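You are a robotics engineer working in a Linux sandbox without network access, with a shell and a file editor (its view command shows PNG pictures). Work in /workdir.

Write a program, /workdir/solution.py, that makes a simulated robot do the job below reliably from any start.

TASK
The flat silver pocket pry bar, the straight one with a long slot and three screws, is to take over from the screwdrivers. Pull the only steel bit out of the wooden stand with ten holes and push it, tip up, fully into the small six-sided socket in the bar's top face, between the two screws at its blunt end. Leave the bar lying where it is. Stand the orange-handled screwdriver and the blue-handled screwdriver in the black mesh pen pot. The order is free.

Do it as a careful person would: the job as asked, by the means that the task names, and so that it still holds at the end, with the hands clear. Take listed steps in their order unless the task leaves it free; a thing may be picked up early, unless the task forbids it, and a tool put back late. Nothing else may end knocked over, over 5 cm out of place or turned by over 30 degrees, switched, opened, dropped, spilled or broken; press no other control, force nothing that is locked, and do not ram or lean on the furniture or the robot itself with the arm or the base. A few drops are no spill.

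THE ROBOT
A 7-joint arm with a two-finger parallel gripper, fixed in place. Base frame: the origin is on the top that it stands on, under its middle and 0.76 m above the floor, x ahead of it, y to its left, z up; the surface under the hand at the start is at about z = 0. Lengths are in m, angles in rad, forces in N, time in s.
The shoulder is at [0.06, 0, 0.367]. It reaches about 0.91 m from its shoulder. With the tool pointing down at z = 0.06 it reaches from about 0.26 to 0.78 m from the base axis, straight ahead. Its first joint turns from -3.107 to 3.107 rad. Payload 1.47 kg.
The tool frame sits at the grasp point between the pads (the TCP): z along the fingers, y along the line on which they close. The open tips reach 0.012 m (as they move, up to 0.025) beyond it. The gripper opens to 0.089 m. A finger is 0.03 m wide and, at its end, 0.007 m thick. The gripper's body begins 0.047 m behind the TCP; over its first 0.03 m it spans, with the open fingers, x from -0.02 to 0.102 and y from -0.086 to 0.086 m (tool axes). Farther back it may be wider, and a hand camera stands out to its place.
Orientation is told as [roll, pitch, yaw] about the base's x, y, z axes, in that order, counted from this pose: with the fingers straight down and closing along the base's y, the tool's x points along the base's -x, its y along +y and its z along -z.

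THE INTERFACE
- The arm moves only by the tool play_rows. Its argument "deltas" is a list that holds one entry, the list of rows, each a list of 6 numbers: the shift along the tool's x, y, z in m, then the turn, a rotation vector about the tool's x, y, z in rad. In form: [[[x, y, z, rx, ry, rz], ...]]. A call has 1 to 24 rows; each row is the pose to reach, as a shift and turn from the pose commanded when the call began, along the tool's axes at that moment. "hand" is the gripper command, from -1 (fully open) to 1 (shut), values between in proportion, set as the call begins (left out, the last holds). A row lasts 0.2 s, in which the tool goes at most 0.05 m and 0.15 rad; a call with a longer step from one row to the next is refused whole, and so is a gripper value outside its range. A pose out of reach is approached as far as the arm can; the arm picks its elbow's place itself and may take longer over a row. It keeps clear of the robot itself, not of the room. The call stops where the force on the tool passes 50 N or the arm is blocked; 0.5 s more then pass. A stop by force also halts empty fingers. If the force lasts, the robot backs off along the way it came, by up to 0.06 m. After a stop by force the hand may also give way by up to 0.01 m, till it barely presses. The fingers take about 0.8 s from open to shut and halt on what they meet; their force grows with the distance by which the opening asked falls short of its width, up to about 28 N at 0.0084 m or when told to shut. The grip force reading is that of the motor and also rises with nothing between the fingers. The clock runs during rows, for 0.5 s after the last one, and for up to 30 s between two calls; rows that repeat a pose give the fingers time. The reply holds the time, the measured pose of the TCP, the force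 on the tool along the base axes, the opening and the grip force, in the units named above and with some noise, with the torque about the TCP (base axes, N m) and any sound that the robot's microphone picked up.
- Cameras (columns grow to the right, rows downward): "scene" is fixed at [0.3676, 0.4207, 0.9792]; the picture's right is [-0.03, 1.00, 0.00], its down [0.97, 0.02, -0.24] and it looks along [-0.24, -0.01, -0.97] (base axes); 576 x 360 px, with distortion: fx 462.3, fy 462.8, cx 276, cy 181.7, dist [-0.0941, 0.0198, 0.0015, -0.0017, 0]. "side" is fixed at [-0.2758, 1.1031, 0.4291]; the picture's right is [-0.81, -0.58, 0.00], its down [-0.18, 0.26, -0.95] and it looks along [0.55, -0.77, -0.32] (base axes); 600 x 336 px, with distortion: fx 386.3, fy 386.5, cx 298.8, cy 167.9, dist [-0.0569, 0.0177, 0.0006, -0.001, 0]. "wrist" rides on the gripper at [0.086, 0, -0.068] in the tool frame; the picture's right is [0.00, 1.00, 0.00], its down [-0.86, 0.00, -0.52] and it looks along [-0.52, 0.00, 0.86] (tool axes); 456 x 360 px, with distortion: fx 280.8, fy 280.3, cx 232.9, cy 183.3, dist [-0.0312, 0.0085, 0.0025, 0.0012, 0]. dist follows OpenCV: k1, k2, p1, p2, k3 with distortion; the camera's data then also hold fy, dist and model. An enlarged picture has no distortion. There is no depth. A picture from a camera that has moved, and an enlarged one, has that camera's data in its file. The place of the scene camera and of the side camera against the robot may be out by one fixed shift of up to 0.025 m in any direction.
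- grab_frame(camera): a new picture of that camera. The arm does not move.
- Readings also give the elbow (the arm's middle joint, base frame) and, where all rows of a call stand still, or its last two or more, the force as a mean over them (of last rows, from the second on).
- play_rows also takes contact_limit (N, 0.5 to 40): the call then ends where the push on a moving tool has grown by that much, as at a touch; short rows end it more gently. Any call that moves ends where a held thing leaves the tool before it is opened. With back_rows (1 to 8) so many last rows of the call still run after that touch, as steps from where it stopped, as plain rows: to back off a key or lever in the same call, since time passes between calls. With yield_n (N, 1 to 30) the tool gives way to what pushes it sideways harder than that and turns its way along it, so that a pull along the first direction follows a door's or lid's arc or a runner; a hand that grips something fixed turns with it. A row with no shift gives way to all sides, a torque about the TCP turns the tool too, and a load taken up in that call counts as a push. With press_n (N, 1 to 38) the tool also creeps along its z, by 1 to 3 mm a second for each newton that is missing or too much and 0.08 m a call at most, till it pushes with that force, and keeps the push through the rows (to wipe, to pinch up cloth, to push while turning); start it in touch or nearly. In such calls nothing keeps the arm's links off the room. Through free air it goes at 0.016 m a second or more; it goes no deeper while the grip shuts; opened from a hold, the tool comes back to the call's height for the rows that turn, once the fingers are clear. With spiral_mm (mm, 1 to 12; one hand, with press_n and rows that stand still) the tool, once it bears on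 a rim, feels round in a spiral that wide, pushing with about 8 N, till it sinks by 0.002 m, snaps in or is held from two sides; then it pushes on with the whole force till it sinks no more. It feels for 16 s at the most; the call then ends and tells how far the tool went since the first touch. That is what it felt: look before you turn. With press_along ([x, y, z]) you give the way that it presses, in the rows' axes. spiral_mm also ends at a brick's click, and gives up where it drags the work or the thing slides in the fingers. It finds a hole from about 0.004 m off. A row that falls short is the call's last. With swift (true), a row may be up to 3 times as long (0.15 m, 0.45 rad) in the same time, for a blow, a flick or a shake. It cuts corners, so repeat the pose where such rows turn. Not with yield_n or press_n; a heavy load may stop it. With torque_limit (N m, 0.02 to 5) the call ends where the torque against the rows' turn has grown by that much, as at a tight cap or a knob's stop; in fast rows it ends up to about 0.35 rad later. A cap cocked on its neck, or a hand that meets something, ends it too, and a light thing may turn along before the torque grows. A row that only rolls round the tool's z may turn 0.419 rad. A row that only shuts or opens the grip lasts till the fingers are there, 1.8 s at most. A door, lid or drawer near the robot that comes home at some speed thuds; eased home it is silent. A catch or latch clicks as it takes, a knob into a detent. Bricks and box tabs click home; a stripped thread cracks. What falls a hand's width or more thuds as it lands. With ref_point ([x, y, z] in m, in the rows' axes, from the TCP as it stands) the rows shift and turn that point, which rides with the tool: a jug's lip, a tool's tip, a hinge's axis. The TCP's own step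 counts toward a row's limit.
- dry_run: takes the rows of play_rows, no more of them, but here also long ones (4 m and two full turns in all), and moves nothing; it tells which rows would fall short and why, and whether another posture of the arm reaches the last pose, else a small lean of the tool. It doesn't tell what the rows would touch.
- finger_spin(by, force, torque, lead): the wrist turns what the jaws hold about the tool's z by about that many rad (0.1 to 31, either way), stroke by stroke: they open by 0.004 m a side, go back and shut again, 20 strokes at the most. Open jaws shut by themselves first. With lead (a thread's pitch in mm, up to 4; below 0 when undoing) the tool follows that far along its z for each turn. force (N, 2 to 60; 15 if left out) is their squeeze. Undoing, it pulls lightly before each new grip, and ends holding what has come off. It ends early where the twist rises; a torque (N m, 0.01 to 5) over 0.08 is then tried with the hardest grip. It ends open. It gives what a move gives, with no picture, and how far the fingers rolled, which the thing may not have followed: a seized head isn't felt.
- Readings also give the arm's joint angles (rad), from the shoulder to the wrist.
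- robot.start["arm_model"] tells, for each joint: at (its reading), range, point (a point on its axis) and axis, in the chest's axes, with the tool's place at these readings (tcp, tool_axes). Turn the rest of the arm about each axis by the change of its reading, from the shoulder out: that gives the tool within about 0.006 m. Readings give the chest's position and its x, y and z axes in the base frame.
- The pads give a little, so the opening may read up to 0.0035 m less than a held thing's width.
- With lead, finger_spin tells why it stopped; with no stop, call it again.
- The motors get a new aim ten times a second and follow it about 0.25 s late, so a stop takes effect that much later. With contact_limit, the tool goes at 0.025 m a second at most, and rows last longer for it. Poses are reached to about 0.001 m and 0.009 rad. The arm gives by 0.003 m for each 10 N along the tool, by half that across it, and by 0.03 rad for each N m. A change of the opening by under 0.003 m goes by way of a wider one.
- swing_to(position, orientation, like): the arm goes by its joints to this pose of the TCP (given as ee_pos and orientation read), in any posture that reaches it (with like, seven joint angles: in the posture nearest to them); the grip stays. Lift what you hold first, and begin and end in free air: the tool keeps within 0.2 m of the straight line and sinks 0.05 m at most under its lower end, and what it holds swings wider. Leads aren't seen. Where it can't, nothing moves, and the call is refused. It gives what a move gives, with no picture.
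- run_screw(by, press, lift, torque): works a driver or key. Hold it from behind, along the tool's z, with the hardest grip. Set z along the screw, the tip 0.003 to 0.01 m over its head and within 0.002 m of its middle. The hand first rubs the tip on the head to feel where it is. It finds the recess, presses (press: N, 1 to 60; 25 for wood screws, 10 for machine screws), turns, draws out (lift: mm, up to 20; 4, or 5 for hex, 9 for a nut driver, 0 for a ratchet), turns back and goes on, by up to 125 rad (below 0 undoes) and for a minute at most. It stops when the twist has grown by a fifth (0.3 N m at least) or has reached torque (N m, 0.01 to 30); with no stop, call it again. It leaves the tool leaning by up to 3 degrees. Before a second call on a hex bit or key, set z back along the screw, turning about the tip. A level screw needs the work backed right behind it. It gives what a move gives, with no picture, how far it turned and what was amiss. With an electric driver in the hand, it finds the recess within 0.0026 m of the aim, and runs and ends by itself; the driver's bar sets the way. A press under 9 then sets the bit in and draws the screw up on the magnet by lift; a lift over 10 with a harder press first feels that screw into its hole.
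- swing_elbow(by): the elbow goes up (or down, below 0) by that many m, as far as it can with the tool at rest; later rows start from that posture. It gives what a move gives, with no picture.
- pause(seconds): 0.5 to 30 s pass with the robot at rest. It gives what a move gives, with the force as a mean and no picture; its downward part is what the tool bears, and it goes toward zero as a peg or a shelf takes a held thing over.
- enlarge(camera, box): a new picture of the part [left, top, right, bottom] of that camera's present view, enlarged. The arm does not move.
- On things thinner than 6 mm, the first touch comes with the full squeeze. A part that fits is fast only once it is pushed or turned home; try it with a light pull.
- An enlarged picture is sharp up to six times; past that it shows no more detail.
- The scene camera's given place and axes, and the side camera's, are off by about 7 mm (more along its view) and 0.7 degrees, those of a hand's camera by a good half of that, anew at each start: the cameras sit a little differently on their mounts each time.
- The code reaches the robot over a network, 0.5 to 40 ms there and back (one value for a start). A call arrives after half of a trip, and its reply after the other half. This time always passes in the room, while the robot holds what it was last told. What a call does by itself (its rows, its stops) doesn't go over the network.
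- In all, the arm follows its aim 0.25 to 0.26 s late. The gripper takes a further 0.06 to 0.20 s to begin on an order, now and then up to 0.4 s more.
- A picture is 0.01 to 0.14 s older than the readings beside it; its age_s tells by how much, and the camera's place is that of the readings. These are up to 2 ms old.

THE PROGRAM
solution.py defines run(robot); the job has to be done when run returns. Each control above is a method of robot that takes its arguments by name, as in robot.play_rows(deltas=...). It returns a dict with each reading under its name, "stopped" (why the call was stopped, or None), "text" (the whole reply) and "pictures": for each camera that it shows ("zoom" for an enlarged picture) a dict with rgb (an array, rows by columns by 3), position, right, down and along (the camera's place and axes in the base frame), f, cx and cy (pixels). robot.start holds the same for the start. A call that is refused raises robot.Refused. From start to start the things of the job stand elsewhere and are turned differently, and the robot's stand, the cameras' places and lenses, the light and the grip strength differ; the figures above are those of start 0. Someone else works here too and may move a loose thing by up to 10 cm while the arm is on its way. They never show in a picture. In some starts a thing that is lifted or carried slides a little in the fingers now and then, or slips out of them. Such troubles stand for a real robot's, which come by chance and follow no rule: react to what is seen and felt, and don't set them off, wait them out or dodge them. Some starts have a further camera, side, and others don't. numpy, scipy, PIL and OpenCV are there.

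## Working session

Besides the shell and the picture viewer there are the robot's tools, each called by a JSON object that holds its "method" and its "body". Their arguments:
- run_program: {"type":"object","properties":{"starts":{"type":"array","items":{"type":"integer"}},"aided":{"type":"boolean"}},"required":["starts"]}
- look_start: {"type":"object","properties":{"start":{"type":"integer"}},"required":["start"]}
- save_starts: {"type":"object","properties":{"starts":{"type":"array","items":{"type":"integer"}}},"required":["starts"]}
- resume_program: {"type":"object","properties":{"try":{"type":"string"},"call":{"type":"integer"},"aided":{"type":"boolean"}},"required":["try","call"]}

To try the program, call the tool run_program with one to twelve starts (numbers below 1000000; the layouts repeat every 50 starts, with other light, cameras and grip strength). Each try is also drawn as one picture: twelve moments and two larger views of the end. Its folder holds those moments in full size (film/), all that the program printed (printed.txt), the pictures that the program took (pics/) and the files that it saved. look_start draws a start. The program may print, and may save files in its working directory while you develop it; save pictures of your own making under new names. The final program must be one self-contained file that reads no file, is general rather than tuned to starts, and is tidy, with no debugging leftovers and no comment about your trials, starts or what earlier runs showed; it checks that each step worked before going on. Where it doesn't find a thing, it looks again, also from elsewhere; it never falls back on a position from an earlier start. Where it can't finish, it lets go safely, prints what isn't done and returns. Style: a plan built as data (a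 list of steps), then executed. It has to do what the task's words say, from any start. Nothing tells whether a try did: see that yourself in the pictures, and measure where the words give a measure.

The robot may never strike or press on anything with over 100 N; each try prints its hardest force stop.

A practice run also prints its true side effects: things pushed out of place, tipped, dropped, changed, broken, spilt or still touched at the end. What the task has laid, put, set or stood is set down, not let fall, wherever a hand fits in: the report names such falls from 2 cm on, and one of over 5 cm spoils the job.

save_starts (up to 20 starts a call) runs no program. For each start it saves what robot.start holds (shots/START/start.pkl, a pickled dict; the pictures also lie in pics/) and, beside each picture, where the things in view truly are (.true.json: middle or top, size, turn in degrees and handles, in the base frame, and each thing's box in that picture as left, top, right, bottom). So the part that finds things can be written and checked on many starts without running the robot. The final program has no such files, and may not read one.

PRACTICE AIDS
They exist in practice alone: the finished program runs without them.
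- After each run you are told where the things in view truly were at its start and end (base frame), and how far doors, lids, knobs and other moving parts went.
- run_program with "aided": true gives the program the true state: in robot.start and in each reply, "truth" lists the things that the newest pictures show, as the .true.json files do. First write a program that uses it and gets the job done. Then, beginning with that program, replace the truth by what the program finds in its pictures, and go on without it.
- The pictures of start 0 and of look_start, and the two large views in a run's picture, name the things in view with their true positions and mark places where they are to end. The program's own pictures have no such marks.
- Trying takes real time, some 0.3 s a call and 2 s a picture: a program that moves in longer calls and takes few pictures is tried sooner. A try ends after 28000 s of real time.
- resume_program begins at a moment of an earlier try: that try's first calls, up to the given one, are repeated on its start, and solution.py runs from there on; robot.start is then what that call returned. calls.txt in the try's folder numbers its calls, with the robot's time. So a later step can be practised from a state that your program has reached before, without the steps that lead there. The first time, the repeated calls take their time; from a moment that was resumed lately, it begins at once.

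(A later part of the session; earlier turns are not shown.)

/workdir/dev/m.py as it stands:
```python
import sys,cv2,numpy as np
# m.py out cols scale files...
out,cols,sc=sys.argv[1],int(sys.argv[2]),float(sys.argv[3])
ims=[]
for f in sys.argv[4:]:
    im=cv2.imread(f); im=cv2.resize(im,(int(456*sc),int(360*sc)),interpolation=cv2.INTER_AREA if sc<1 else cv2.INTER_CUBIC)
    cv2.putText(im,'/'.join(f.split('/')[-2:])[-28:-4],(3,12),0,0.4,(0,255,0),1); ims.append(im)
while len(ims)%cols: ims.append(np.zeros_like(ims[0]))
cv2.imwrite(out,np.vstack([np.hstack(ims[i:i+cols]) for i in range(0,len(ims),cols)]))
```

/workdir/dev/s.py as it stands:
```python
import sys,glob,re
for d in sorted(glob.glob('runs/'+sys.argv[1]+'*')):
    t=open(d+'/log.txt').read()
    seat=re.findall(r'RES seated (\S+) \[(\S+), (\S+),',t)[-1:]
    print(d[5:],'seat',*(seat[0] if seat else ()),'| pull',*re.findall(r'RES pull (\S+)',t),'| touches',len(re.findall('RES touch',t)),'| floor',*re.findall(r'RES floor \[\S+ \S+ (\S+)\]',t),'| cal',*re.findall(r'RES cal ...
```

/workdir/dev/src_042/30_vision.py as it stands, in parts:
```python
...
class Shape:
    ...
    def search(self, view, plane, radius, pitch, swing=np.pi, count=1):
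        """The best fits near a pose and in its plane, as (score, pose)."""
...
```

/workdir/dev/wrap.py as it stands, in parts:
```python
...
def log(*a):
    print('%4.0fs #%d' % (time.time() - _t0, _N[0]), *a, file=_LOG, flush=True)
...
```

{"method": "run_program", "body": {"starts": [128,129,130,131,132,133,134,150,151,152,153,160], "aided": false}}

```text
start 128: the program ran to its end; ended at 329 s after 223 calls; force stops 0; side effects: none; picture: runs/047_start128/film.png
truly, at the start (base frame, m): size fifteen star bit middle [0.004, 0.4, 0.023], turned 0.0 degrees; pry bar side socket top [0.139, 0.603, 0.003], turned -92.0 degrees; cross screwdriver middle [0.154, 0.7, 0.011], turned -155.0 degrees; pen pot middle [0.136, 0.377, 0.049], turned 23.0 degrees; flat screwdriver middle [0.311, 0.715, 0.011], turned 92.0 degrees; bit stand middle [0.017, 0.4, 0.01], turned -90.0 degrees
truly, at the end (base frame, m): pry bar side socket top [0.139, 0.602, 0.003], turned -95.0 degrees; cross screwdriver middle [0.147, 0.374, 0.077], turned 149.0 degrees; pen pot middle [0.137, 0.376, 0.049], turned 23.0 degrees; flat screwdriver middle [0.126, 0.371, 0.079], turned 6.0 degrees; tip-end screw middle [0.13, 0.501, 0.007], turned -95.0 degrees; bit stand middle [0.017, 0.4, 0.01], turned -90.0 degrees; cross bit middle [0.132, 0.526, 0.006], turned -95.0 degrees; pocket pry bar middle [0.134, 0.55, 0.004], turned -95.0 degrees; pry bar cover plate middle [0.136, 0.562, 0.008], turned -95.0 degrees; wristwatch middle [0.407, 0.41, 0.005], turned -93.0 degrees; magnetic bit handle middle [0.244, 0.065, 0.011], turned 1.0 degrees
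real 463s, 64 pictures

start 129: the program ran to its end; ended at 413 s after 284 calls; force stops 0; side effects: none; picture: runs/047_start129/film.png
truly, at the start (base frame, m): size fifteen star bit middle [0.052, 0.45, 0.023], turned 0.0 degrees; pry bar side socket top [0.188, 0.653, 0.003], turned -92.0 degrees; cross screwdriver middle [0.294, 0.752, 0.011], turned 33.0 degrees; pen pot middle [0.365, 0.35, 0.049], turned 96.0 degrees; flat screwdriver middle [0.31, 0.526, 0.011], turned 164.0 degrees; bit stand middle [0.065, 0.45, 0.01], turned -90.0 degrees
truly, at the end (base frame, m): size fifteen star bit middle [0.189, 0.653, 0.015], turned -22.0 degrees; pry bar side socket top [0.189, 0.653, 0.003], turned -92.0 degrees; cross screwdriver middle [0.371, 0.342, 0.077], turned 123.0 degrees; pen pot middle [0.366, 0.349, 0.049], turned 95.0 degrees; flat screwdriver middle [0.352, 0.35, 0.079], turned -32.0 degrees; threadlocker cap middle [0.535, 0.27, 0.067], turned -80.0 degrees; threadlocker stick middle [0.535, 0.27, 0.034], turned -80.0 degrees; wristwatch middle [0.455, 0.46, 0.005], turned -93.0 degrees; torch middle [0.545, 0.47, 0.022], turned -86.0 degrees; magnetic bit handle middle [0.244, 0.115, 0.011], turned 1.0 degrees; tin lid middle [0.42, 0.0, 0.057], turned -90.0 degrees; cross bit middle [0.186, 0.577, 0.006], turned -92.0 degrees; bunch of keys middle [0.475, 0.64, 0.003], turned -60.0 degrees; coin middle [0.56, 0.615, 0.001], turned -90.0 degrees; lever-lid tin middle [0.42, 0.0, 0.029], turned -90.0 degrees; pocket pry bar middle [0.187, 0.601, 0.004], turned -92.0 degrees
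stand the blue screwdriver in the pot: a move ended short: out of reach
real 547s, 81 pictures

start 130: the program ran to its end; ended at 426 s after 307 calls; force stops 0; side effects: none; picture: runs/047_start130/film.png
truly, at the start (base frame, m): pry bar side socket top [0.151, 0.653, 0.003], turned -92.0 degrees; cross screwdriver middle [0.137, 0.781, 0.011], turned -99.0 degrees; pen pot middle [0.254, 0.35, 0.049], turned -159.0 degrees; flat screwdriver middle [0.327, 0.777, 0.011], turned 62.0 degrees; wristwatch middle [0.419, 0.46, 0.005], turned -93.0 degrees; cross bit middle [0.148, 0.576, 0.006], turned -92.0 degrees; torch middle [0.509, 0.47, 0.022], turned -86.0 degrees; threadlocker cap middle [0.535, 0.27, 0.067], turned -80.0 degrees; pocket pry bar middle [0.149, 0.6, 0.004], turned -92.0 degrees; pry bar cover plate middle [0.15, 0.612, 0.008], turned -92.0 degrees; flat bit middle [0.15, 0.611, 0.006], turned -92.0 degrees; bit stand middle [0.029, 0.45, 0.01], turned -90.0 degrees; threadlocker stick middle [0.535, 0.27, 0.034], turned -80.0 degrees; bunch of keys middle [0.439, 0.64, 0.003], turned -60.0 degrees
truly, at the end (base frame, m): pry bar side socket top [0.151, 0.653, 0.003], turned -92.0 degrees; cross screwdriver middle [0.26, 0.341, 0.077], turned 120.0 degrees; pen pot middle [0.254, 0.349, 0.049], turned -159.0 degrees; flat screwdriver middle [0.242, 0.351, 0.08], turned -34.0 degrees; wristwatch middle [0.419, 0.46, 0.005], turned -93.0 degrees; threadlocker cap middle [0.535, 0.27, 0.067], turned -80.0 degrees; cross bit middle [0.149, 0.576, 0.006], turned -92.0 degrees; torch middle [0.509, 0.47, 0.022], turned -86.0 degrees; bit stand middle [0.029, 0.452, 0.01], turned -90.0 degrees; magnetic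 bit handle middle [0.244, 0.115, 0.011], turned 1.0 degrees; threadlocker stick middle [0.535, 0.27, 0.034], turned -80.0 degrees; pocket pry bar middle [0.15, 0.6, 0.004], turned -92.0 degrees; flat bit middle [0.15, 0.611, 0.006], turned -92.0 degrees; pry bar cover plate middle [0.15, 0.612, 0.008], turned -92.0 degrees; bunch of keys middle [0.439, 0.64, 0.003], turned -60.0 degrees
truly, parts that move: calliper slide slides from 0 (shut) to 100 (open) mm: -0 at the start, -0 to -0 on the way, -0 at the end
stand the orange screwdriver in the pot: the orange is not where it was
stand the blue screwdriver in the pot: the blue slipped out of the fingers
real 563s, 89 pictures

start 131: the program ran to its end; ended at 505 s after 355 calls; force stops 0; side effects: none; picture: runs/047_start131/film.png
truly, at the start (base frame, m): size fifteen star bit middle [0.046, 0.4, 0.023], turned 0.0 degrees; pry bar side socket top [0.181, 0.603, 0.003], turned -92.0 degrees; cross screwdriver middle [0.288, 0.681, 0.011], turned 35.0 degrees; pen pot middle [0.177, 0.404, 0.049], turned 99.0 degrees; flat screwdriver middle [0.365, 0.322, 0.011], turned 76.0 degrees; bit stand middle [0.059, 0.4, 0.01], turned -90.0 degrees; cross bit middle [0.178, 0.526, 0.006], turned -92.0 degrees; pry bar cover plate middle [0.179, 0.562, 0.008], turned -92.0 degrees; pocket pry bar middle [0.179, 0.55, 0.004], turned -92.0 degrees; flat bit middle [0.179, 0.561, 0.006], turned -92.0 degrees
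truly, at the end (base frame, m): pry bar side socket top [0.184, 0.604, 0.003], turned -94.0 degrees; cross screwdriver middle [0.166, 0.408, 0.077], turned 2.0 degrees; pen pot middle [0.176, 0.404, 0.049], turned 99.0 degrees; flat screwdriver middle [0.183, 0.395, 0.078], turned 157.0 degrees; tip-end screw middle [0.176, 0.503, 0.007], turned -94.0 degrees; bit stand middle [0.059, 0.4, 0.01], turned -90.0 degrees; cross bit middle [0.178, 0.527, 0.006], turned -94.0 degrees; pocket pry bar middle [0.18, 0.551, 0.004], turned -94.0 degrees; pry bar cover plate middle [0.181, 0.563, 0.008], turned -94.0 degrees; flat bit middle [0.18, 0.562, 0.006], turned -94.0 degrees; wristwatch middle [0.449, 0.41, 0.005], turned -93.0 degrees
truly, parts that move: calliper slide slides from 0 (shut) to 100 (open) mm: -0 at the start, -0 to -0 on the way, -0 at the end
stand the orange screwdriver in the pot: a swing was stopped: the held thing left the tool; the commanded pose is now the measured one
stand the orange screwdriver in the pot: the orange screwdriver met something on its way into the pot
stand the orange screwdriver in the pot: a swing was stopped: the held thing left the tool; the commanded pose is now the measured one
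stand the blue screwdriver in the pot: a swing was stopped: the held thing left the tool; the commanded pose is now the measured one
real 690s, 114 pictures

start 132: the program ran to its end; ended at 823 s after 572 calls; force stops 0; side effects: none; picture: runs/047_start132/film.png
truly, at the start (base frame, m): pry bar side socket top [0.466, 0.316, 0.003], turned -137.0 degrees; cross screwdriver middle [0.588, 0.336, 0.011], turned 144.0 degrees; pen pot middle [0.327, 0.067, 0.049], turned -106.0 degrees; flat screwdriver middle [0.48, 0.234, 0.011], turned 62.0 degrees; wristwatch middle [0.518, -0.009, 0.005], turned -138.0 degrees; threadlocker cap middle [0.499, -0.258, 0.067], turned -125.0 degrees; torch middle [0.589, -0.066, 0.022], turned -131.0 degrees; threadlocker stick middle [0.499, -0.258, 0.034], turned -125.0 degrees; bunch of keys middle [0.66, 0.104, 0.003], turned -105.0 degrees; coin middle [0.702, 0.026, 0.001], turned -135.0 degrees; magnetic bit handle middle [0.183, -0.162, 0.011], turned -44.0 degrees; tip-end screw middle [0.391, 0.247, 0.007], turned -137.0 degrees
truly, at the end (base frame, m): size fifteen star bit middle [0.467, 0.316, 0.015], turned -66.0 degrees; pry bar side socket top [0.467, 0.316, 0.003], turned -137.0 degrees; cross screwdriver middle [0.318, 0.059, 0.077], turned 31.0 degrees; pen pot middle [0.326, 0.066, 0.049], turned -106.0 degrees; flat screwdriver middle [0.325, 0.078, 0.079], turned -109.0 degrees; wristwatch middle [0.518, -0.009, 0.005], turned -138.0 degrees; tip-end screw middle [0.392, 0.247, 0.007], turned -137.0 degrees; cross bit middle [0.411, 0.264, 0.006], turned -137.0 degrees; bit stand middle [0.236, 0.259, 0.01], turned -135.0 degrees; pocket pry bar middle [0.428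, 0.28, 0.004], turned -137.0 degrees; flat bit middle [0.436, 0.287, 0.006], turned -137.0 degrees; pry bar cover plate middle [0.437, 0.288, 0.008], turned -137.0 degrees; torch middle [0.589, -0.066, 0.022], turned -131.0 degrees; notch screw middle [0.456, 0.304, 0.007], turned -137.0 degrees; magnetic bit handle middle [0.183, -0.162, 0.011], turned -44.0 degrees; threadlocker cap middle [0.499, -0.258, 0.067], turned -125.0 degrees
truly, parts that move: calliper slide slides from 0 (shut) to 100 (open) mm: -0 at the start, -0 to -0 on the way, -0 at the end
stand the orange screwdriver in the pot: the orange is not where it was
stand the orange screwdriver in the pot: the orange is not where it was
stand the blue screwdriver in the pot: a swing was stopped: the held thing left the tool; the commanded pose is now the measured one
stand the blue screwdriver in the pot: a swing was stopped: the held thing left the tool; the commanded pose is now the measured one
stand the blue screwdriver in the pot: the way is not free
stand the blue screwdriver in the pot: the way is not free
stand the blue screwdriver in the pot: the way is not free
real 944s, 179 pictures

start 133: the program ran to its end; ended at 338 s after 228 calls; force stops 0; side effects: none; picture: runs/047_start133/film.png
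truly, at the start (base frame, m): size fifteen star bit middle [0.1, 0.4, 0.023], turned 0.0 degrees; pry bar side socket top [0.235, 0.603, 0.003], turned -92.0 degrees; cross screwdriver middle [0.286, 0.797, 0.011], turned -178.0 degrees; pen pot middle [0.333, 0.4, 0.049], turned 159.0 degrees; flat screwdriver middle [0.345, 0.546, 0.011], turned -6.0 degrees; bit stand middle [0.113, 0.4, 0.01], turned -90.0 degrees
truly, at the end (base frame, m): size fifteen star bit middle [0.236, 0.604, 0.015], turned -22.0 degrees; pry bar side socket top [0.236, 0.604, 0.003], turned -92.0 degrees; cross screwdriver middle [0.338, 0.391, 0.077], turned 122.0 degrees; pen pot middle [0.333, 0.4, 0.049], turned 159.0 degrees; flat screwdriver middle [0.319, 0.399, 0.079], turned -36.0 degrees; wristwatch middle [0.503, 0.41, 0.005], turned -93.0 degrees; tip-end screw middle [0.232, 0.502, 0.007], turned -92.0 degrees; threadlocker cap middle [0.535, 0.22, 0.067], turned -80.0 degrees; cross bit middle [0.233, 0.527, 0.006], turned -92.0 degrees; pocket pry bar middle [0.234, 0.551, 0.004], turned -92.0 degrees; pry bar cover plate middle [0.234, 0.563, 0.008], turned -92.0 degrees; flat bit middle [0.234, 0.562, 0.006], turned -92.0 degrees; threadlocker stick middle [0.535, 0.22, 0.034], turned -80.0 degrees; torch middle [0.593, 0.42, 0.022], turned -86.0 degrees; bit stand middle [0.114, 0.4, 0.01], turned -90.0 degrees; bunch of keys middle [0.523, 0.59, 0.003], turned -60.0 degrees
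truly, parts that move: calliper slide slides from 0 (shut) to 100 (open) mm: -0 at the start, -0 to -0 on the way, -0 at the end; kitchen scale tare button slides from 0 (shut) to 2 (open) mm: -0 at the start, -0 to -0 on the way, -0 at the end
real 474s, 66 pictures

start 134: the program ran to its end; ended at 316 s after 229 calls; force stops 0; side effects: none; picture: runs/047_start134/film.png
truly, at the start (base frame, m): size fifteen star bit middle [0.136, -0.642, 0.023], turned 45.0 degrees; pry bar side socket top [0.089, -0.403, 0.003], turned -47.0 degrees; cross screwdriver middle [0.05, -0.288, 0.011], turned 144.0 degrees; pen pot middle [0.294, -0.6, 0.049], turned -25.0 degrees; flat screwdriver middle [0.361, -0.395, 0.011], turned -43.0 degrees; notch screw middle [0.1, -0.414, 0.007], turned -47.0 degrees; socket-end screw middle [0.083, -0.396, 0.007], turned -47.0 degrees; pry bar cover plate middle [0.116, -0.432, 0.008], turned -47.0 degrees; flat bit middle [0.117, -0.433, 0.006], turned -47.0 degrees; pocket pry bar middle [0.124, -0.441, 0.004], turned -47.0 degrees; cross bit middle [0.141, -0.459, 0.006], turned -47.0 degrees; bunch of keys middle [0.301, -0.209, 0.003], turned -15.0 degrees
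truly, at the end (base frame, m): size fifteen star bit middle [0.088, -0.402, 0.015], turned 25.0 degrees; pry bar side socket top [0.088, -0.402, 0.003], turned -48.0 degrees; cross screwdriver middle [0.304, -0.602, 0.077], turned -178.0 degrees; pen pot middle [0.294, -0.6, 0.049], turned -25.0 degrees; flat screwdriver middle [0.283, -0.602, 0.079], turned 26.0 degrees; bit stand middle [0.145, -0.633, 0.01], turned -45.0 degrees; cross bit middle [0.139, -0.459, 0.006], turned -48.0 degrees; pocket pry bar middle [0.123, -0.441, 0.004], turned -48.0 degrees; flat bit middle [0.116, -0.433, 0.006], turned -48.0 degrees; pry bar cover plate middle [0.115, -0.432, 0.008], turned -48.0 degrees; magnetic bit handle middle [0.551, -0.701, 0.011], turned 46.0 degrees; wristwatch middle [0.414, -0.35, 0.005], turned -48.0 degrees
real 485s, 76 pictures

start 150: the program ran to its end; ended at 615 s after 427 calls; force stops 0; side effects: none; picture: runs/047_start150/film.png
truly, at the start (base frame, m): size fifteen star bit middle [0.081, 0.4, 0.023], turned 0.0 degrees; pry bar side socket top [0.217, 0.603, 0.003], turned -92.0 degrees; cross screwdriver middle [0.149, 0.638, 0.011], turned 81.0 degrees; pen pot middle [0.306, 0.411, 0.049], turned 83.0 degrees; flat screwdriver middle [0.318, 0.696, 0.011], turned 60.0 degrees; magnetic bit handle middle [0.244, 0.065, 0.011], turned 1.0 degrees; threadlocker cap middle [0.535, 0.22, 0.067], turned -80.0 degrees; bit stand middle [0.094, 0.4, 0.01], turned -90.0 degrees; tip-end screw middle [0.213, 0.501, 0.007], turned -92.0 degrees; threadlocker stick middle [0.535, 0.22, 0.034], turned -80.0 degrees; wristwatch middle [0.484, 0.41, 0.005], turned -93.0 degrees; left cross screw middle [0.226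, -0.014, 0.018], turned -84.0 degrees; cross bit middle [0.214, 0.526, 0.006], turned -92.0 degrees; pocket pry bar middle [0.215, 0.55, 0.004], turned -92.0 degrees; tin lid middle [0.42, -0.05, 0.057], turned -90.0 degrees; flat bit middle [0.216, 0.561, 0.006], turned -92.0 degrees
truly, at the end (base frame, m): size fifteen star bit middle [0.217, 0.603, 0.015], turned -24.0 degrees; pry bar side socket top [0.217, 0.603, 0.003], turned -96.0 degrees; cross screwdriver middle [0.311, 0.4, 0.078], turned 150.0 degrees; pen pot middle [0.306, 0.411, 0.049], turned 83.0 degrees; flat screwdriver middle [0.295, 0.416, 0.078], turned -32.0 degrees; tip-end screw middle [0.207, 0.502, 0.007], turned -96.0 degrees; wristwatch middle [0.484, 0.41, 0.005], turned -93.0 degrees; cross bit middle [0.209, 0.527, 0.006], turned -96.0 degrees; pocket pry bar middle [0.212, 0.551, 0.004], turned -96.0 degrees; pry bar cover plate middle [0.213, 0.563, 0.008], turned -96.0 degrees; flat bit middle [0.213, 0.562, 0.006], turned -96.0 degrees; notch screw middle [0.216, 0.587, 0.007], turned -96.0 degrees; threadlocker cap middle [0.535, 0.22, 0.067], turned -80.0 degrees; bit stand middle [0.095, 0.4, 0.01], turned -90.0 degrees; torch middle [0.574, 0.42, 0.022], turned -86.0 degrees; threadlocker stick middle [0.535, 0.22, 0.034], turned -80.0 degrees
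seat the bit in the pry bar's socket: the bit has shifted in the fingers
stand the orange screwdriver in the pot: a swing was stopped: the held thing left the tool; the commanded pose is now the measured one
stand the orange screwdriver in the pot: the orange slipped out of the fingers
stand the orange screwdriver in the pot: a swing was stopped: the held thing left the tool; the commanded pose is now the measured one
real 761s, 129 pictures

start 151: the program ran to its end; ended at 338 s after 244 calls; force stops 0; side effects: none; picture: runs/047_start151/film.png
truly, at the start (base frame, m): size fifteen star bit middle [0.203, 0.35, 0.023], turned 0.0 degrees; pry bar side socket top [0.338, 0.553, 0.003], turned -92.0 degrees; cross screwdriver middle [0.172, 0.51, 0.011], turned 168.0 degrees; pen pot middle [0.387, 0.319, 0.049], turned -141.0 degrees; flat screwdriver middle [0.456, 0.481, 0.011], turned 78.0 degrees; bit stand middle [0.216, 0.35, 0.01], turned -90.0 degrees; cross bit middle [0.335, 0.476, 0.006], turned -92.0 degrees; pry bar cover plate middle [0.337, 0.512, 0.008], turned -92.0 degrees; pocket pry bar middle [0.336, 0.5, 0.004], turned -92.0 degrees; flat bit middle [0.337, 0.511, 0.006], turned -92.0 degrees
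truly, at the end (base frame, m): size fifteen star bit middle [0.336, 0.552, 0.015], turned -19.0 degrees; pry bar side socket top [0.336, 0.552, 0.003], turned -92.0 degrees; cross screwdriver middle [0.391, 0.309, 0.077], turned 117.0 degrees; pen pot middle [0.387, 0.318, 0.049], turned -141.0 degrees; flat screwdriver middle [0.377, 0.325, 0.079], turned -64.0 degrees; threadlocker cap middle [0.535, 0.17, 0.067], turned -80.0 degrees; threadlocker stick middle [0.535, 0.17, 0.034], turned -80.0 degrees; tip-end screw middle [0.333, 0.451, 0.007], turned -92.0 degrees; cross bit middle [0.333, 0.476, 0.006], turned -92.0 degrees; bit stand middle [0.216, 0.35, 0.01], turned -90.0 degrees; pocket pry bar middle [0.334, 0.5, 0.004], turned -92.0 degrees; wristwatch middle [0.606, 0.36, 0.005], turned -93.0 degrees; flat bit middle [0.335, 0.511, 0.006], turned -92.0 degrees; pry bar cover plate middle [0.335, 0.512, 0.008], turned -92.0 degrees; torch middle [0.696, 0.37, 0.022], turned -86.0 degrees; bunch of keys middle [0.626, 0.54, 0.003], turned -60.0 degrees
real 472s, 75 pictures

start 152: the program ran to its end; ended at 393 s after 270 calls; force stops 0; side effects: none; picture: runs/047_start152/film.png
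truly, at the start (base frame, m): size fifteen star bit middle [0.057, 0.45, 0.023], turned 0.0 degrees; pry bar side socket top [0.193, 0.653, 0.003], turned -92.0 degrees; cross screwdriver middle [0.138, 0.713, 0.011], turned -90.0 degrees; pen pot middle [0.275, 0.525, 0.049], turned -37.0 degrees; flat screwdriver middle [0.286, 0.749, 0.011], turned 81.0 degrees; bit stand middle [0.07, 0.45, 0.01], turned -90.0 degrees; cross bit middle [0.19, 0.576, 0.006], turned -92.0 degrees
truly, at the end (base frame, m): size fifteen star bit middle [0.193, 0.653, 0.015], turned -23.0 degrees; pry bar side socket top [0.193, 0.653, 0.003], turned -92.0 degrees; cross screwdriver middle [0.283, 0.518, 0.077], turned 147.0 degrees; pen pot middle [0.276, 0.524, 0.049], turned -37.0 degrees; flat screwdriver middle [0.269, 0.535, 0.079], turned -26.0 degrees; tip-end screw middle [0.188, 0.551, 0.007], turned -92.0 degrees; cross bit middle [0.189, 0.576, 0.006], turned -92.0 degrees; pry bar cover plate middle [0.191, 0.612, 0.008], turned -92.0 degrees; pocket pry bar middle [0.19, 0.6, 0.004], turned -92.0 degrees; flat bit middle [0.191, 0.611, 0.006], turned -92.0 degrees; bit stand middle [0.071, 0.45, 0.01], turned -90.0 degrees; wristwatch middle [0.46, 0.46, 0.005], turned -93.0 degrees; bunch of keys middle [0.48, 0.64, 0.003], turned -60.0 degrees; torch middle [0.55, 0.47, 0.022], turned -86.0 degrees; coin middle [0.565, 0.615, 0.001], turned -90.0 degrees; wallet middle [0.51, 0.77, 0.009], turned -83.0 degrees
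stand the orange screwdriver in the pot: a swing was stopped: the held thing left the tool; the commanded pose is now the measured one
real 538s, 79 pictures

start 153: the program ran to its end; ended at 332 s after 226 calls; force stops 0; side effects: none; picture: runs/047_start153/film.png
truly, at the start (base frame, m): size fifteen star bit middle [0.072, 0.35, 0.023], turned 0.0 degrees; pry bar side socket top [0.207, 0.553, 0.003], turned -92.0 degrees; cross screwdriver middle [0.141, 0.645, 0.011], turned -76.0 degrees; pen pot middle [0.334, 0.254, 0.049], turned -167.0 degrees; flat screwdriver middle [0.363, 0.432, 0.011], turned 117.0 degrees; pry bar cover plate middle [0.205, 0.512, 0.008], turned -92.0 degrees; flat bit middle [0.205, 0.511, 0.006], turned -92.0 degrees; cross bit middle [0.204, 0.476, 0.006], turned -92.0 degrees; pocket pry bar middle [0.205, 0.5, 0.004], turned -92.0 degrees; bit stand middle [0.085, 0.35, 0.01], turned -90.0 degrees
truly, at the end (base frame, m): pry bar side socket top [0.208, 0.552, 0.003], turned -93.0 degrees; cross screwdriver middle [0.326, 0.259, 0.077], turned -23.0 degrees; pen pot middle [0.334, 0.254, 0.049], turned -167.0 degrees; flat screwdriver middle [0.346, 0.248, 0.079], turned 118.0 degrees; threadlocker cap middle [0.535, 0.17, 0.067], turned -80.0 degrees; threadlocker stick middle [0.535, 0.17, 0.034], turned -80.0 degrees; wristwatch middle [0.475, 0.36, 0.005], turned -93.0 degrees; torch middle [0.565, 0.37, 0.022], turned -86.0 degrees; magnetic bit handle middle [0.244, 0.015, 0.011], turned 1.0 degrees; cross bit middle [0.204, 0.476, 0.006], turned -93.0 degrees; bit stand middle [0.085, 0.35, 0.01], turned -90.0 degrees; pocket pry bar middle [0.205, 0.5, 0.004], turned -93.0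 degrees; flat bit middle [0.206, 0.511, 0.006], turned -93.0 degrees; pry bar cover plate middle [0.206, 0.512, 0.008], turned -93.0 degrees; tin lid middle [0.42, -0.1, 0.057], turned -90.0 degrees; lever-lid tin middle [0.42, -0.1, 0.029], turned -90.0 degrees
truly, parts that move: calliper slide slides from 0 (shut) to 100 (open) mm: -0 at the start, -0 to -0 on the way, -0 at the end
real 471s, 65 pictures

start 160: the program ran to its end; ended at 377 s after 264 calls; force stops 0; side effects: none; picture: runs/047_start160/film.png
truly, at the start (base frame, m): pry bar side socket top [0.164, 0.653, 0.003], turned -92.0 degrees; cross screwdriver middle [0.161, 0.794, 0.011], turned 47.0 degrees; pen pot middle [0.285, 0.446, 0.049], turned 59.0 degrees; flat screwdriver middle [0.315, 0.614, 0.011], turned 83.0 degrees; bit stand middle [0.041, 0.45, 0.01], turned -90.0 degrees; cross bit middle [0.161, 0.576, 0.006], turned -92.0 degrees; pocket pry bar middle [0.162, 0.6, 0.004], turned -92.0 degrees; flat bit middle [0.162, 0.611, 0.006], turned -92.0 degrees; pry bar cover plate middle [0.162, 0.612, 0.008], turned -92.0 degrees; magnetic bit handle middle [0.244, 0.115, 0.011], turned 1.0 degrees
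truly, at the end (base frame, m): pry bar side socket top [0.164, 0.653, 0.003], turned -92.0 degrees; cross screwdriver middle [0.277, 0.452, 0.077], turned -35.0 degrees; pen pot middle [0.285, 0.447, 0.049], turned 59.0 degrees; flat screwdriver middle [0.297, 0.447, 0.079], turned 155.0 degrees; cross bit middle [0.162, 0.577, 0.006], turned -92.0 degrees; wristwatch middle [0.431, 0.46, 0.005], turned -93.0 degrees; pocket pry bar middle [0.163, 0.601, 0.004], turned -92.0 degrees; pry bar cover plate middle [0.163, 0.613, 0.008], turned -92.0 degrees; flat bit middle [0.163, 0.612, 0.006], turned -92.0 degrees; bit stand middle [0.041, 0.45, 0.01], turned -90.0 degrees; torch middle [0.521, 0.47, 0.022], turned -86.0 degrees; bunch of keys middle [0.451, 0.64, 0.003], turned -60.0 degrees; threadlocker cap middle [0.535, 0.27, 0.067], turned -80.0 degrees; threadlocker stick middle [0.535, 0.27, 0.034], turned -80.0 degrees; coin middle [0.536, 0.615, 0.001], turned -90.0 degrees; coin middle [0.546, 0.655, 0.001], turned -90.0 degrees
stand the blue screwdriver in the pot: the fingers did not get the blue
real 511s, 76 pictures
```

```bash
cd /workdir && python dev/s.py 047 | cut -c1-130; echo; grep -n 'SNAG' runs/047_start132/log.txt | cut -c1-110; grep -B9 'way is not free' runs/047_start132/log.txt | cut -c1-170
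```

```text
047_start128 seat 0.72 -0.1 -0.0 | pull 1.08 | touches 1 | floor 1.5 -0.1 | cal 4 38 0.3 | pot 0.39/0.73 0.51/0.69  
047_start129 seat 0.79 -0.2 0.0 | pull 1.08 | touches 1 | floor -0.2 0.5 | cal 4 36 0.4 | pot 0.54/0.73 0.73/0.59  
047_start130 seat 0.70 -0.1 -0.0 | pull 1.33 | touches 1 | floor -2.0 -0.3 | cal 4 37 0.3 | pot 0.47/0.63 0.72/0.68  
047_start131 seat 0.62 -0.2 -0.0 | pull 1.08 | touches 1 | floor 0.3 1.0 | cal 4 36 0.5 | pot 0.63/0.52 0.72/0.71  
047_start132 seat 0.65 -0.1 -0.0 | pull 0.93 | touches 1 | floor 0.3 1.8 | cal 4 36 0.5 | pot 0.76/0.28 0.63/0.55  
047_start133 seat 0.75 -0.1 0.1 | pull 1.33 | touches 1 | floor -0.1 -1.0 | cal 4 39 0.5 | pot 0.6/0.76 0.79/0.56  
047_start134 seat 0.75 -0.2 0.0 | pull 1.23 | touches 1 | floor -1.0 0.5 | cal 4 37 0.4 | pot 0.5/0.64 0.47/0.69  
047_start150 seat 0.81 -0.1 -0.0 | pull 1.05 | touches 2 | floor -0.3 -1.3 | cal 4 37 0.3 | pot 0.63/0.65 0.73/0.56  
047_start151 seat 0.80 -0.1 0.0 | pull 1.18 | touches 1 | floor -1.4 0.1 | cal 4 37 0.6 | pot 0.56/0.72 0.74/0.63  
047_start152 seat 0.68 -0.2 0.1 | pull 0.18 1.22 | touches 1 | floor 0.7 2.2 | cal 4 38 0.6 | pot 0.67/0.58 0.69/0.77  
047_start153 seat 0.75 -0.1 0.0 | pull 1.28 | touches 1 | floor -1.0 0.2 | cal 4 37 0.4 | pot 0.59/0.53 0.58/0.65  
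047_start160 seat 0.75 -0.1 0.0 | pull 0.91 | touches 1 | floor -1.0 0.1 | cal 4 37 0.5 | pot 0.73/0.33 0.66/0.66  

170: 297s #35 SNAG the orange is not where it was
211: 354s #46 SNAG the orange is not where it was
326: 526s #75 SNAG a swing was stopped: the held thing left the tool; the commanded pose is now the measured o
381: 589s #89 SNAG a swing was stopped: the held thing left the tool; the commanded pose is now the measured o
437: 650s #104 SNAG the way is not free
521: 750s #132 SNAG the way is not free
571: 804s #147 SNAG the way is not free
 640s #102 S bar wrist 102 r=0.04 p=0.0015 | 0.45 [427.8, 280.4, 9.5] 43.3
 640s #102 S blue wrist 102 r=0.04 p=0.0015 | 0.05 [586.5, 259.6, 11.5] -3.1
 641s #102 S blue wrist 102 r=0.14 p=0.002 | 0.48 [718.6, 207.5, 11.5] 58.4 | 0.32 [660.7, 126.4, 11.5] -128.6
 643s #103 S blue wrist 103 r=0.018 p=0.001 | 0.53 [722.7, 205.2, 11.5] 56.9
 644s #103    play_rows {'hand': 0.05617977528089879} t=498.3 [584.4, 183.9, 188.2] w=42.0 F [0.15, -0.15, 0.1] 
 645s #103    swing_to {} t=500.3 [672.3, 126.7, 81.8] w=42.0 F [-1.0, -0.2, -0.8] 
 646s #103    pause {} t=501.3 [672.0, 127.1, 81.9] w=42.0 F [-0.23, 0.03, 0.18] 
 647s #104 S Hblue wrist 104 r=0.006 p=0.0007 | 0.67 [723.3, 205.3, 11.5] 56.8
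 650s #104    play_rows {'contact_limit': 4.0} t=504.7 [688.7, 152.1, 36.7] w=42.0 F [0.2, 0.4, 0.0] stopped in row 8: the force on the tool changed by as much as was ask
 650s #104 SNAG the way is not free
--
 739s #129    swing_to {} t=590.9 [685.1, 205.2, 187.3] w=30.1 F [-0.5, 0.9, 1.0] 
 740s #129    pause {} t=591.9 [685.2, 204.9, 187.7] w=30.1 F [-0.02, -0.05, -0.04] 
 742s #130 S blue wrist 130 r=0.04 p=0.0015 | 0.62 [722.8, 205.3, 11.5] 56.8
 744s #131 S blue wrist 131 r=0.018 p=0.001 | 0.55 [723.1, 204.4, 11.5] 56.3
 745s #131    play_rows {'hand': 0.05617977528089879} t=593.9 [685.2, 204.9, 187.6] w=42.1 F [0.08, 0.07, -0.18] 
 746s #131    swing_to {} t=597.1 [670.7, 125.8, 81.7] w=42.1 F [0.5, -0.8, -0.6] 
 746s #131    pause {} t=598.1 [670.9, 125.7, 81.9] w=42.1 F [-0.06, 0.0, -0.27] 
 748s #132 S Hblue wrist 132 r=0.006 p=0.0007 | 0.67 [723.8, 205.4, 11.5] 56.4
 750s #132    play_rows {'contact_limit': 4.0} t=601.5 [689.0, 150.8, 35.9] w=42.1 F [0.1, -0.2, 0.5] stopped in row 8: the force on the tool changed by as much as was as
 750s #132 SNAG the way is not free
--
 795s #144    swing_to {} t=652.3 [689.1, 191.9, 188.5] w=53.8 F [-0.3, -0.1, -0.2] 
 795s #144    pause {} t=653.4 [689.0, 191.9, 188.2] w=53.8 F [-0.31, 0.14, -0.31] 
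 797s #145 S blue wrist 145 r=0.04 p=0.0015 | 0.56 [722.5, 205.6, 11.5] 56.5
 799s #146 S blue wrist 146 r=0.018 p=0.001 | 0.54 [722.1, 205.1, 11.5] 57.5
 800s #146    play_rows {'hand': 0.05617977528089879} t=655.6 [689.0, 191.9, 188.3] w=41.9 F [0.02, 0.02, 0.07] 
 801s #146    swing_to {} t=658.0 [672.3, 126.5, 81.5] w=41.9 F [-1.0, -0.3, 0.3] 
 801s #146    pause {} t=659.0 [672.6, 126.7, 81.7] w=41.9 F [0.1, -0.04, -0.11] 
 803s #147 S Hblue wrist 147 r=0.006 p=0.0007 | 0.67 [723.3, 205.8, 11.5] 56.9
 804s #147    play_rows {'contact_limit': 4.0} t=662.4 [688.8, 151.3, 34.1] w=41.9 F [0.0, 0.5, -0.3] stopped in row 8: the force on the tool changed by as much as was as
 804s #147 SNAG the way is not free
```

```bash
cd /workdir && grep -B7 -A3 'SNAG a move ended' runs/047_start129/log.txt | cut -c1-170; echo; grep -B9 -A6 'SNAG the orange screwdriver met' runs/047_start131/log.txt | cut -c1-170; echo; grep -B8 'SNAG the orange is not' runs/047_start132/log.txt | cut -c1-150
```

```text
 349s #46    play_rows {} t=235.6 [370.6, 509.0, 76.2] w=25.9 F [-0.1, 0.0, -0.5] 
 357s #46    swing_to {} t=242.2 [454.0, 289.9, 273.3] w=25.9 F [-0.6, 0.0, -1.3] 
 358s #46    pause {} t=243.3 [453.9, 290.0, 273.7] w=25.9 F [-0.23, -0.07, -0.61] 
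 360s #47 S RIM wrist 47 r=0.006 p=0.0007 | 0.41 [367.8, 348.3, 98.0] 0.0
 360s #47 RES pot way [-0.64  0.35 -0.68] [array([-0.36,  0.43, -0.83])] 0.75
 361s #47    play_rows {} t=244.7 [451.7, 292.0, 329.3] w=25.9 F [0.3, 0.7, -0.6] 
 363s #47    play_rows {} t=247.1 [342.6, 353.7, 337.3] w=25.9 F [0.1, 0.0, -0.7] 
 363s #47 SNAG a move ended short: out of reach
 363s #47    pause {} t=248.1 [342.7, 353.6, 337.2] w=25.9 F [0.26, -0.1, -0.64] 
 364s #47    play_rows {} t=249.6 [343.3, 352.4, 349.1] w=25.9 F [-0.4, 0.0, -0.7] 
 365s #47    play_rows {} t=250.4 [343.1, 352.3, 348.9] w=25.9 F [0.24, -0.12, -0.71] 

 385s #54    swing_to {} t=214.3 [-4.2, 625.9, 120.5] w=17.9 F [0.8, 0.2, -0.4] 
 387s #54    swing_to {} t=216.0 [33.4, 548.3, 150.1] w=17.9 F [-0.6, 0.1, -0.2] 
 388s #54    swing_to {} t=217.8 [91.4, 453.3, 269.1] w=17.9 F [-0.6, 0.0, -0.3] 
 389s #54    pause {} t=218.8 [91.5, 453.5, 269.3] w=17.9 F [-0.3, 0.05, -0.6] 
 392s #55 S RIM wrist 55 r=0.006 p=0.0007 | 0.54 [175.8, 402.4, 98.0] 0.0
 392s #55 RES pot way [ 0.62 -0.35 -0.71] [] 0.15
 393s #55    play_rows {} t=220.2 [96.9, 451.0, 328.9] w=17.9 F [-0.8, -0.4, -0.6] 
 394s #55    play_rows {} t=222.5 [204.1, 389.9, 328.6] w=17.9 F [0.4, -0.6, -0.6] 
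 396s #55    play_rows {'contact_limit': 3.0} t=226.6 [199.1, 392.0, 249.4] w=15.1 F [0.0, -0.8, 0.3] stopped in row 18: the force on the tool changed by as much as was a
 396s #55 SNAG the orange screwdriver met something on its way into the pot
 397s #55    pause {} t=227.7 [199.0, 392.2, 249.6] w=15.1 F [-0.19, -0.18, -0.82] 
 398s #55    play_rows {'contact_limit': 2.5} t=228.6 [198.6, 392.0, 249.2] w=14.5 F [-0.1, -0.8, 0.2] stopped in row 2: the force on the tool changed by as much as was a
 400s #55    swing_to {} t=230.5 [162.0, 374.2, 263.0] w=0.0 F [0.6, 0.2, 1.6] the held thing left the tool; the commanded pose is now the measured one heard: thud
 400s #55 SNAG a swing was stopped: the held thing left the tool; the commanded pose is now the measured one
 401s #55    pause {} t=231.6 [159.7, 373.8, 261.4] w=0.0 F [0.2, 0.03, 0.02] 
 403s #55    swing_to {} t=233.2 [169.0, 372.5, 304.0] w=0.0 F [-0.6, -0.3, -0.4] 

 287s #33 S blue wrist 33 r=0.04 p=0.0015 | 0.60 [480.1, 233.3, 11.5] 63.5
 287s #33 S orange wrist 33 r=0.04 p=0.0015 | 0.79 [546.6, 269.5, 11.5] 89.7
 290s #34 S orange wrist 34 r=0.018 p=0.001 | 0.71 [546.2, 269.6, 11.5] 89.9
 291s #34    play_rows {'hand': 0.05617977528089879} t=173.4 [552.7, 305.4, 187.6] w=42.5 F [0.24, -0.04, -0.12] 
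 292s #34    swing_to {} t=176.8 [541.4, 271.1, 118.0] w=42.5 F [0.3, -0.1, 0.1] 
 293s #34    swing_to {} t=180.1 [546.0, 176.0, 82.0] w=42.5 F [0.2, -0.1, 0.1] 
 294s #34    pause {} t=181.1 [545.9, 176.1, 81.9] w=42.5 F [-0.1, -0.15, -0.08] 
 297s #35 S Horange wrist 35 r=0.006 p=0.0007 | 0.04 [542.8, 277.3, 11.5] 87.2
 297s #35 SNAG the orange is not where it was
--
 344s #44 S blue wrist 44 r=0.04 p=0.0015 | 0.58 [479.4, 233.3, 11.5] 62.5
 344s #44 S orange wrist 44 r=0.04 p=0.0015 | 0.30 [545.2, 316.1, 11.5] 89.7
 347s #45 S orange wrist 45 r=0.018 p=0.001 | 0.49 [545.5, 337.1, 11.5] 89.8
 348s #45    play_rows {'hand': 0.05617977528089879} t=215.6 [552.9, 305.2, 188.7] w=42.5 F [-0.2, -0.11, 0.0] 
 349s #45    swing_to {} t=218.9 [535.5, 309.0, 116.8] w=42.5 F [-0.9, 0.0, -0.3] 
 350s #45    swing_to {} t=222.2 [545.9, 243.8, 82.6] w=42.5 F [-0.2, -0.1, 0.8] 
 351s #45    pause {} t=223.2 [545.8, 243.6, 82.4] w=42.5 F [0.22, 0.1, 0.25] 
 354s #46 S Horange wrist 46 r=0.006 p=0.0007 | 0.78 [545.6, 344.8, 11.5] 89.9
 354s #46 SNAG the orange is not where it was
```

```bash
cd /workdir && grep -B14 'RES pot way' runs/047_start131/log.txt | head -12 | cut -c1-150; grep -A22 'SNAG the orange screwdriver met' runs/047_start131/log.txt | tail -16 | cut -c1-140; echo; grep -A60 '#147 SNAG' runs/047_start132/log.txt | grep -A8 'S Hblue' | cut -c1-150 | head -12; python dev/m.py /tmp/a.png 3 0.9 runs/047_start131/v054.png runs/047_start131/v055.png runs/047_start131/v056.png runs/047_start132/v102.png runs/047_start132/v103.png runs/047_start132/v104.png
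```

```text
 372s #53 S orange wrist 53 r=0.018 p=0.001 | 0.54 [34.1, 660.4, 11.5] 62.8
 373s #53    play_rows {'hand': 0.05617977528089879} t=198.9 [-15.4, 651.9, 190.2] w=41.9 F [-0.06, 0.04, 0.04] 
 375s #53    swing_to {} t=202.9 [-5.9, 582.8, 83.5] w=41.9 F [-0.4, -0.2, -0.3] 
 376s #53    pause {} t=204.0 [-6.1, 582.8, 83.5] w=41.9 F [0.08, -0.07, -0.3] 
 378s #54 S Horange wrist 54 r=0.006 p=0.0007 | 0.76 [31.4, 660.1, 11.5] 64.0
 379s #54    play_rows {'contact_limit': 4.0} t=207.3 [7.8, 606.9, 30.5] w=41.9 F [0.2, 1.2, 0.2] 
 380s #54    play_rows {'hand': 1.0} t=208.8 [7.7, 606.8, 30.6] w=26.0 F [-0.04, 0.07, 0.35] 
 381s #54    play_rows {} t=209.9 [7.7, 606.8, 30.6] w=26.0 F [0.07, 0.38, 0.61] 
 382s #54    play_rows {} t=212.4 [7.7, 607.6, 76.1] w=18.5 F [1.2, 0.0, -0.2] 
 385s #54    swing_to {} t=214.3 [-4.2, 625.9, 120.5] w=17.9 F [0.8, 0.2, -0.4] 
 387s #54    swing_to {} t=216.0 [33.4, 548.3, 150.1] w=17.9 F [-0.6, 0.1, -0.2] 
 388s #54    swing_to {} t=217.8 [91.4, 453.3, 269.1] w=17.9 F [-0.6, 0.0, -0.3] 
 403s #55    pause {} t=234.2 [169.0, 372.6, 304.0] w=0.0 F [0.04, 0.31, 0.03] 
 406s #56 S stand wrist 56 r=0.04 p=0.0015 | 0.86 [58.4, 400.0, 19.0] 89.9
 406s #56 S pot wrist 56 r=0.04 p=0.0015 | 0.58 [178.1, 405.3, 98.0] 0.0
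 408s #57 S pot wrist 57 r=0.018 p=0.001 | 0.59 [178.1, 402.6, 98.0] 0.0
 408s #57 S blue wrist 56 r=0.04 p=0.0015 | 0.69 [364.0, 320.4, 11.5] 75.3
 409s #57 S orange wrist 56 r=0.04 p=0.0015 | 0.06 [215.7, 351.3, 11.5] 157.8
 410s #57 S orange wrist 56 r=0.14 p=0.002 | 0.35 [329.3, 241.8, 11.5] 104.1 | 0.20 [94.0, 409.2, 11.5] 99.3
 414s #58 S orange wrist 58 r=0.018 p=0.001 | 0.33 [337.7, 227.8, 11.5] 100.1
 417s #58    swing_to {} t=239.8 [233.1, 403.2, 188.0] w=0.0 F [-0.8, -0.4, 1.0] 
 418s #58    pause {} t=240.9 [232.9, 403.2, 188.1] w=0.0 F [-0.19, 0.0, 0.04] 
 420s #59 S bar wrist 59 r=0.04 p=0.0015 | 0.50 [180.3, 550.5, 9.5] 85.9
 420s #59 S pot wrist 59 r=0.04 p=0.0015 | 0.73 [178.5, 402.8, 98.0] 0.0
 420s #59 S blue wrist 59 r=0.04 p=0.0015 | 0.65 [364.9, 319.3, 11.5] 75.3
 421s #59 S orange wrist 59 r=0.04 p=0.0015 | 0.10 [211.9, 335.2, 11.5] 150.3
 423s #59 S orange wrist 59 r=0.14 p=0.002 | 0.29 [93.2, 379.3, 11.5] 96.0 | 0.25 [131.1, 262.8, 11.5] -59.5
 427s #60 S orange wrist 60 r=0.018 p=0.001 | 0.22 [93.9, 364.3, 11.5] 90.5

 866s #163 S Hblue wrist 163 r=0.006 p=0.0007 | 0.67 [723.7, 205.0, 11.5] 56.3
 867s #163    play_rows {'contact_limit': 4.0} t=725.6 [689.2, 153.6, 32.6] w=42.2 F [0.3, -0.5, 3.0] 
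 867s #163    play_rows {'hand': 1.0} t=727.1 [688.4, 154.3, 32.1] w=26.2 F [0.0, 0.32, 2.41] 
 868s #163    play_rows {} t=728.2 [688.5, 154.2, 32.1] w=26.2 F [-0.15, 0.67, 2.57] 
 869s #163    play_rows {} t=730.6 [688.3, 153.6, 75.9] w=25.5 F [0.5, 0.0, -0.2] 
 873s #163    swing_to {} t=734.5 [551.6, -3.6, 172.1] w=25.5 F [0.4, 0.5, -0.6] 
 874s #163    swing_to {} t=736.4 [365.8, -43.0, 293.5] w=25.5 F [0.0, 0.1, -0.5] 
 875s #163    swing_to {} t=737.2 [360.3, -39.0, 271.5] w=25.5 F [0.3, -0.6, -0.8] 
 876s #163    pause {} t=738.3 [360.2, -38.9, 271.7] w=25.5 F [-0.14, 0.27, -0.64] 
```

View /tmp/a.png

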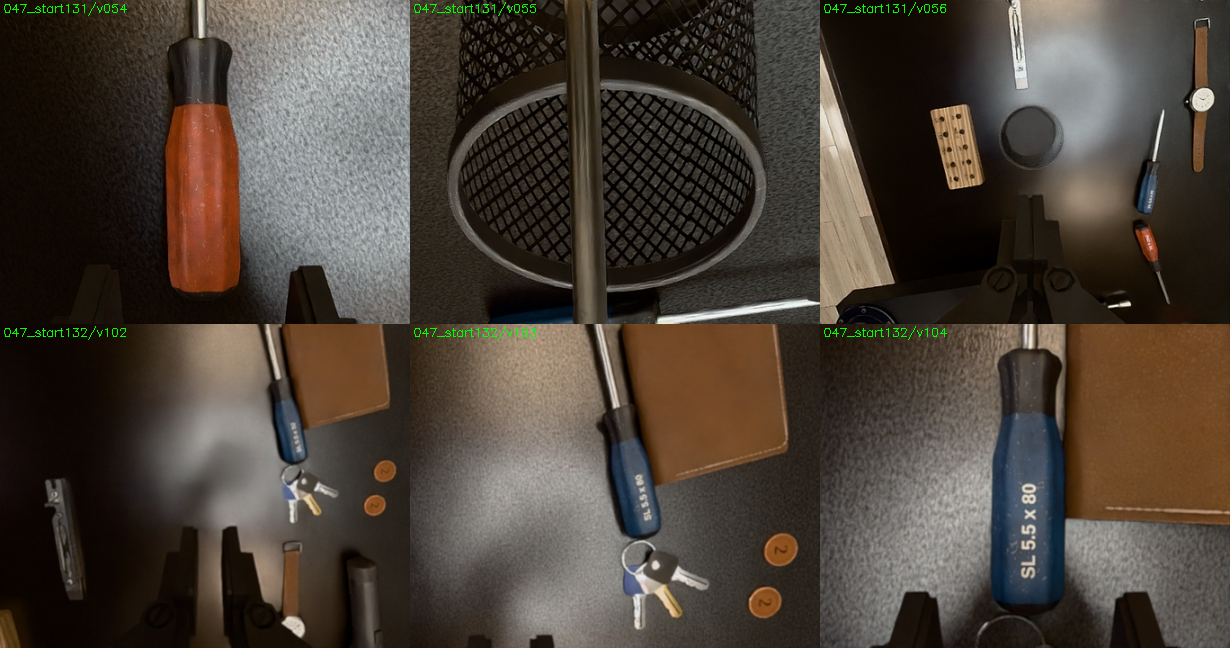

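```bash
cd /workdir && cat > dev/t41.py <<'EOF'
import re,glob,numpy as np
out=[];bits=[]
for f in sorted(glob.glob('runs/03[5-9]_*/log.txt')+glob.glob('runs/04*_*/log.txt')):
    w0=None;lo=hi=None;after=0
    for l in open(f):
        m=re.search(r' w=([\d.]+) F',l)
        if m:
            w=float(m[1])
            if "'hand': 1.0" in l: after=1;w0=None
            elif after: after=0;w0=w;lo=hi=w
            elif w0 is not None: lo=min(lo,w);hi=max(hi,w)
        if w0 and 'RES floor' in l: out.append((round(w0-lo,1),w0,l.split('floor')[1].strip(),f.split('/')[1]))
        if w0 and 'RES pull' in l: bits.append(round(w0-lo,1))
out.sort(reverse=True); print(len(out)); print(*out[:10],sep='\n'); print(sorted(bits)[-5:], sorted(o[1] for o in out)[:3], sorted(o[1] for o in out)[-3:])
EOF
python dev/t41.py; grep -n "lost()\|Held(" src/*.py
```

```text
164
(3.9, 26.0, '[0.0, 1.1, 2.3] elev 43', '040_start75')
(3.7, 26.1, '[-0.4, -0.8, 7.0] elev 49', '043_start110')
(3.6, 26.0, '[-3.0, 0.5, 19.1] elev 49', '035_start29')
(3.5, 26.2, '[0.2, -0.6, 3.5] elev 44', '046_start117')
(1.7, 26.0, '[-0.8, 0.0, 0.3] elev 49', '040_start78')
(1.6, 26.0, '[0.4, -0.2, 0.7] elev 48', '047_start152')
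(1.1, 25.8, '[-1.0, -0.7, 0.8] elev 45', '035_start3')
(1.0, 26.5, '[0.3, 0.1, 1.5] elev 45', '043_start100')
(1.0, 26.0, '[0.2, 0.6, 1.2] elev 49', '038_start14')
(1.0, 25.7, '[-0.3, -0.4, 2.6] elev 49', '046_start116')
[0.3, 0.4, 0.5, 0.6, 0.8] [25.5, 25.6, 25.7] [26.4, 26.4, 26.5]
src/00_head.py:64:class Held(NamedTuple):
src/45_hand.py:29:        self.note(Held(name, inside, grip))
src/45_hand.py:35:        if self.held and self.lost():
src/45_hand.py:141:        if self.held and not self.lost():
```

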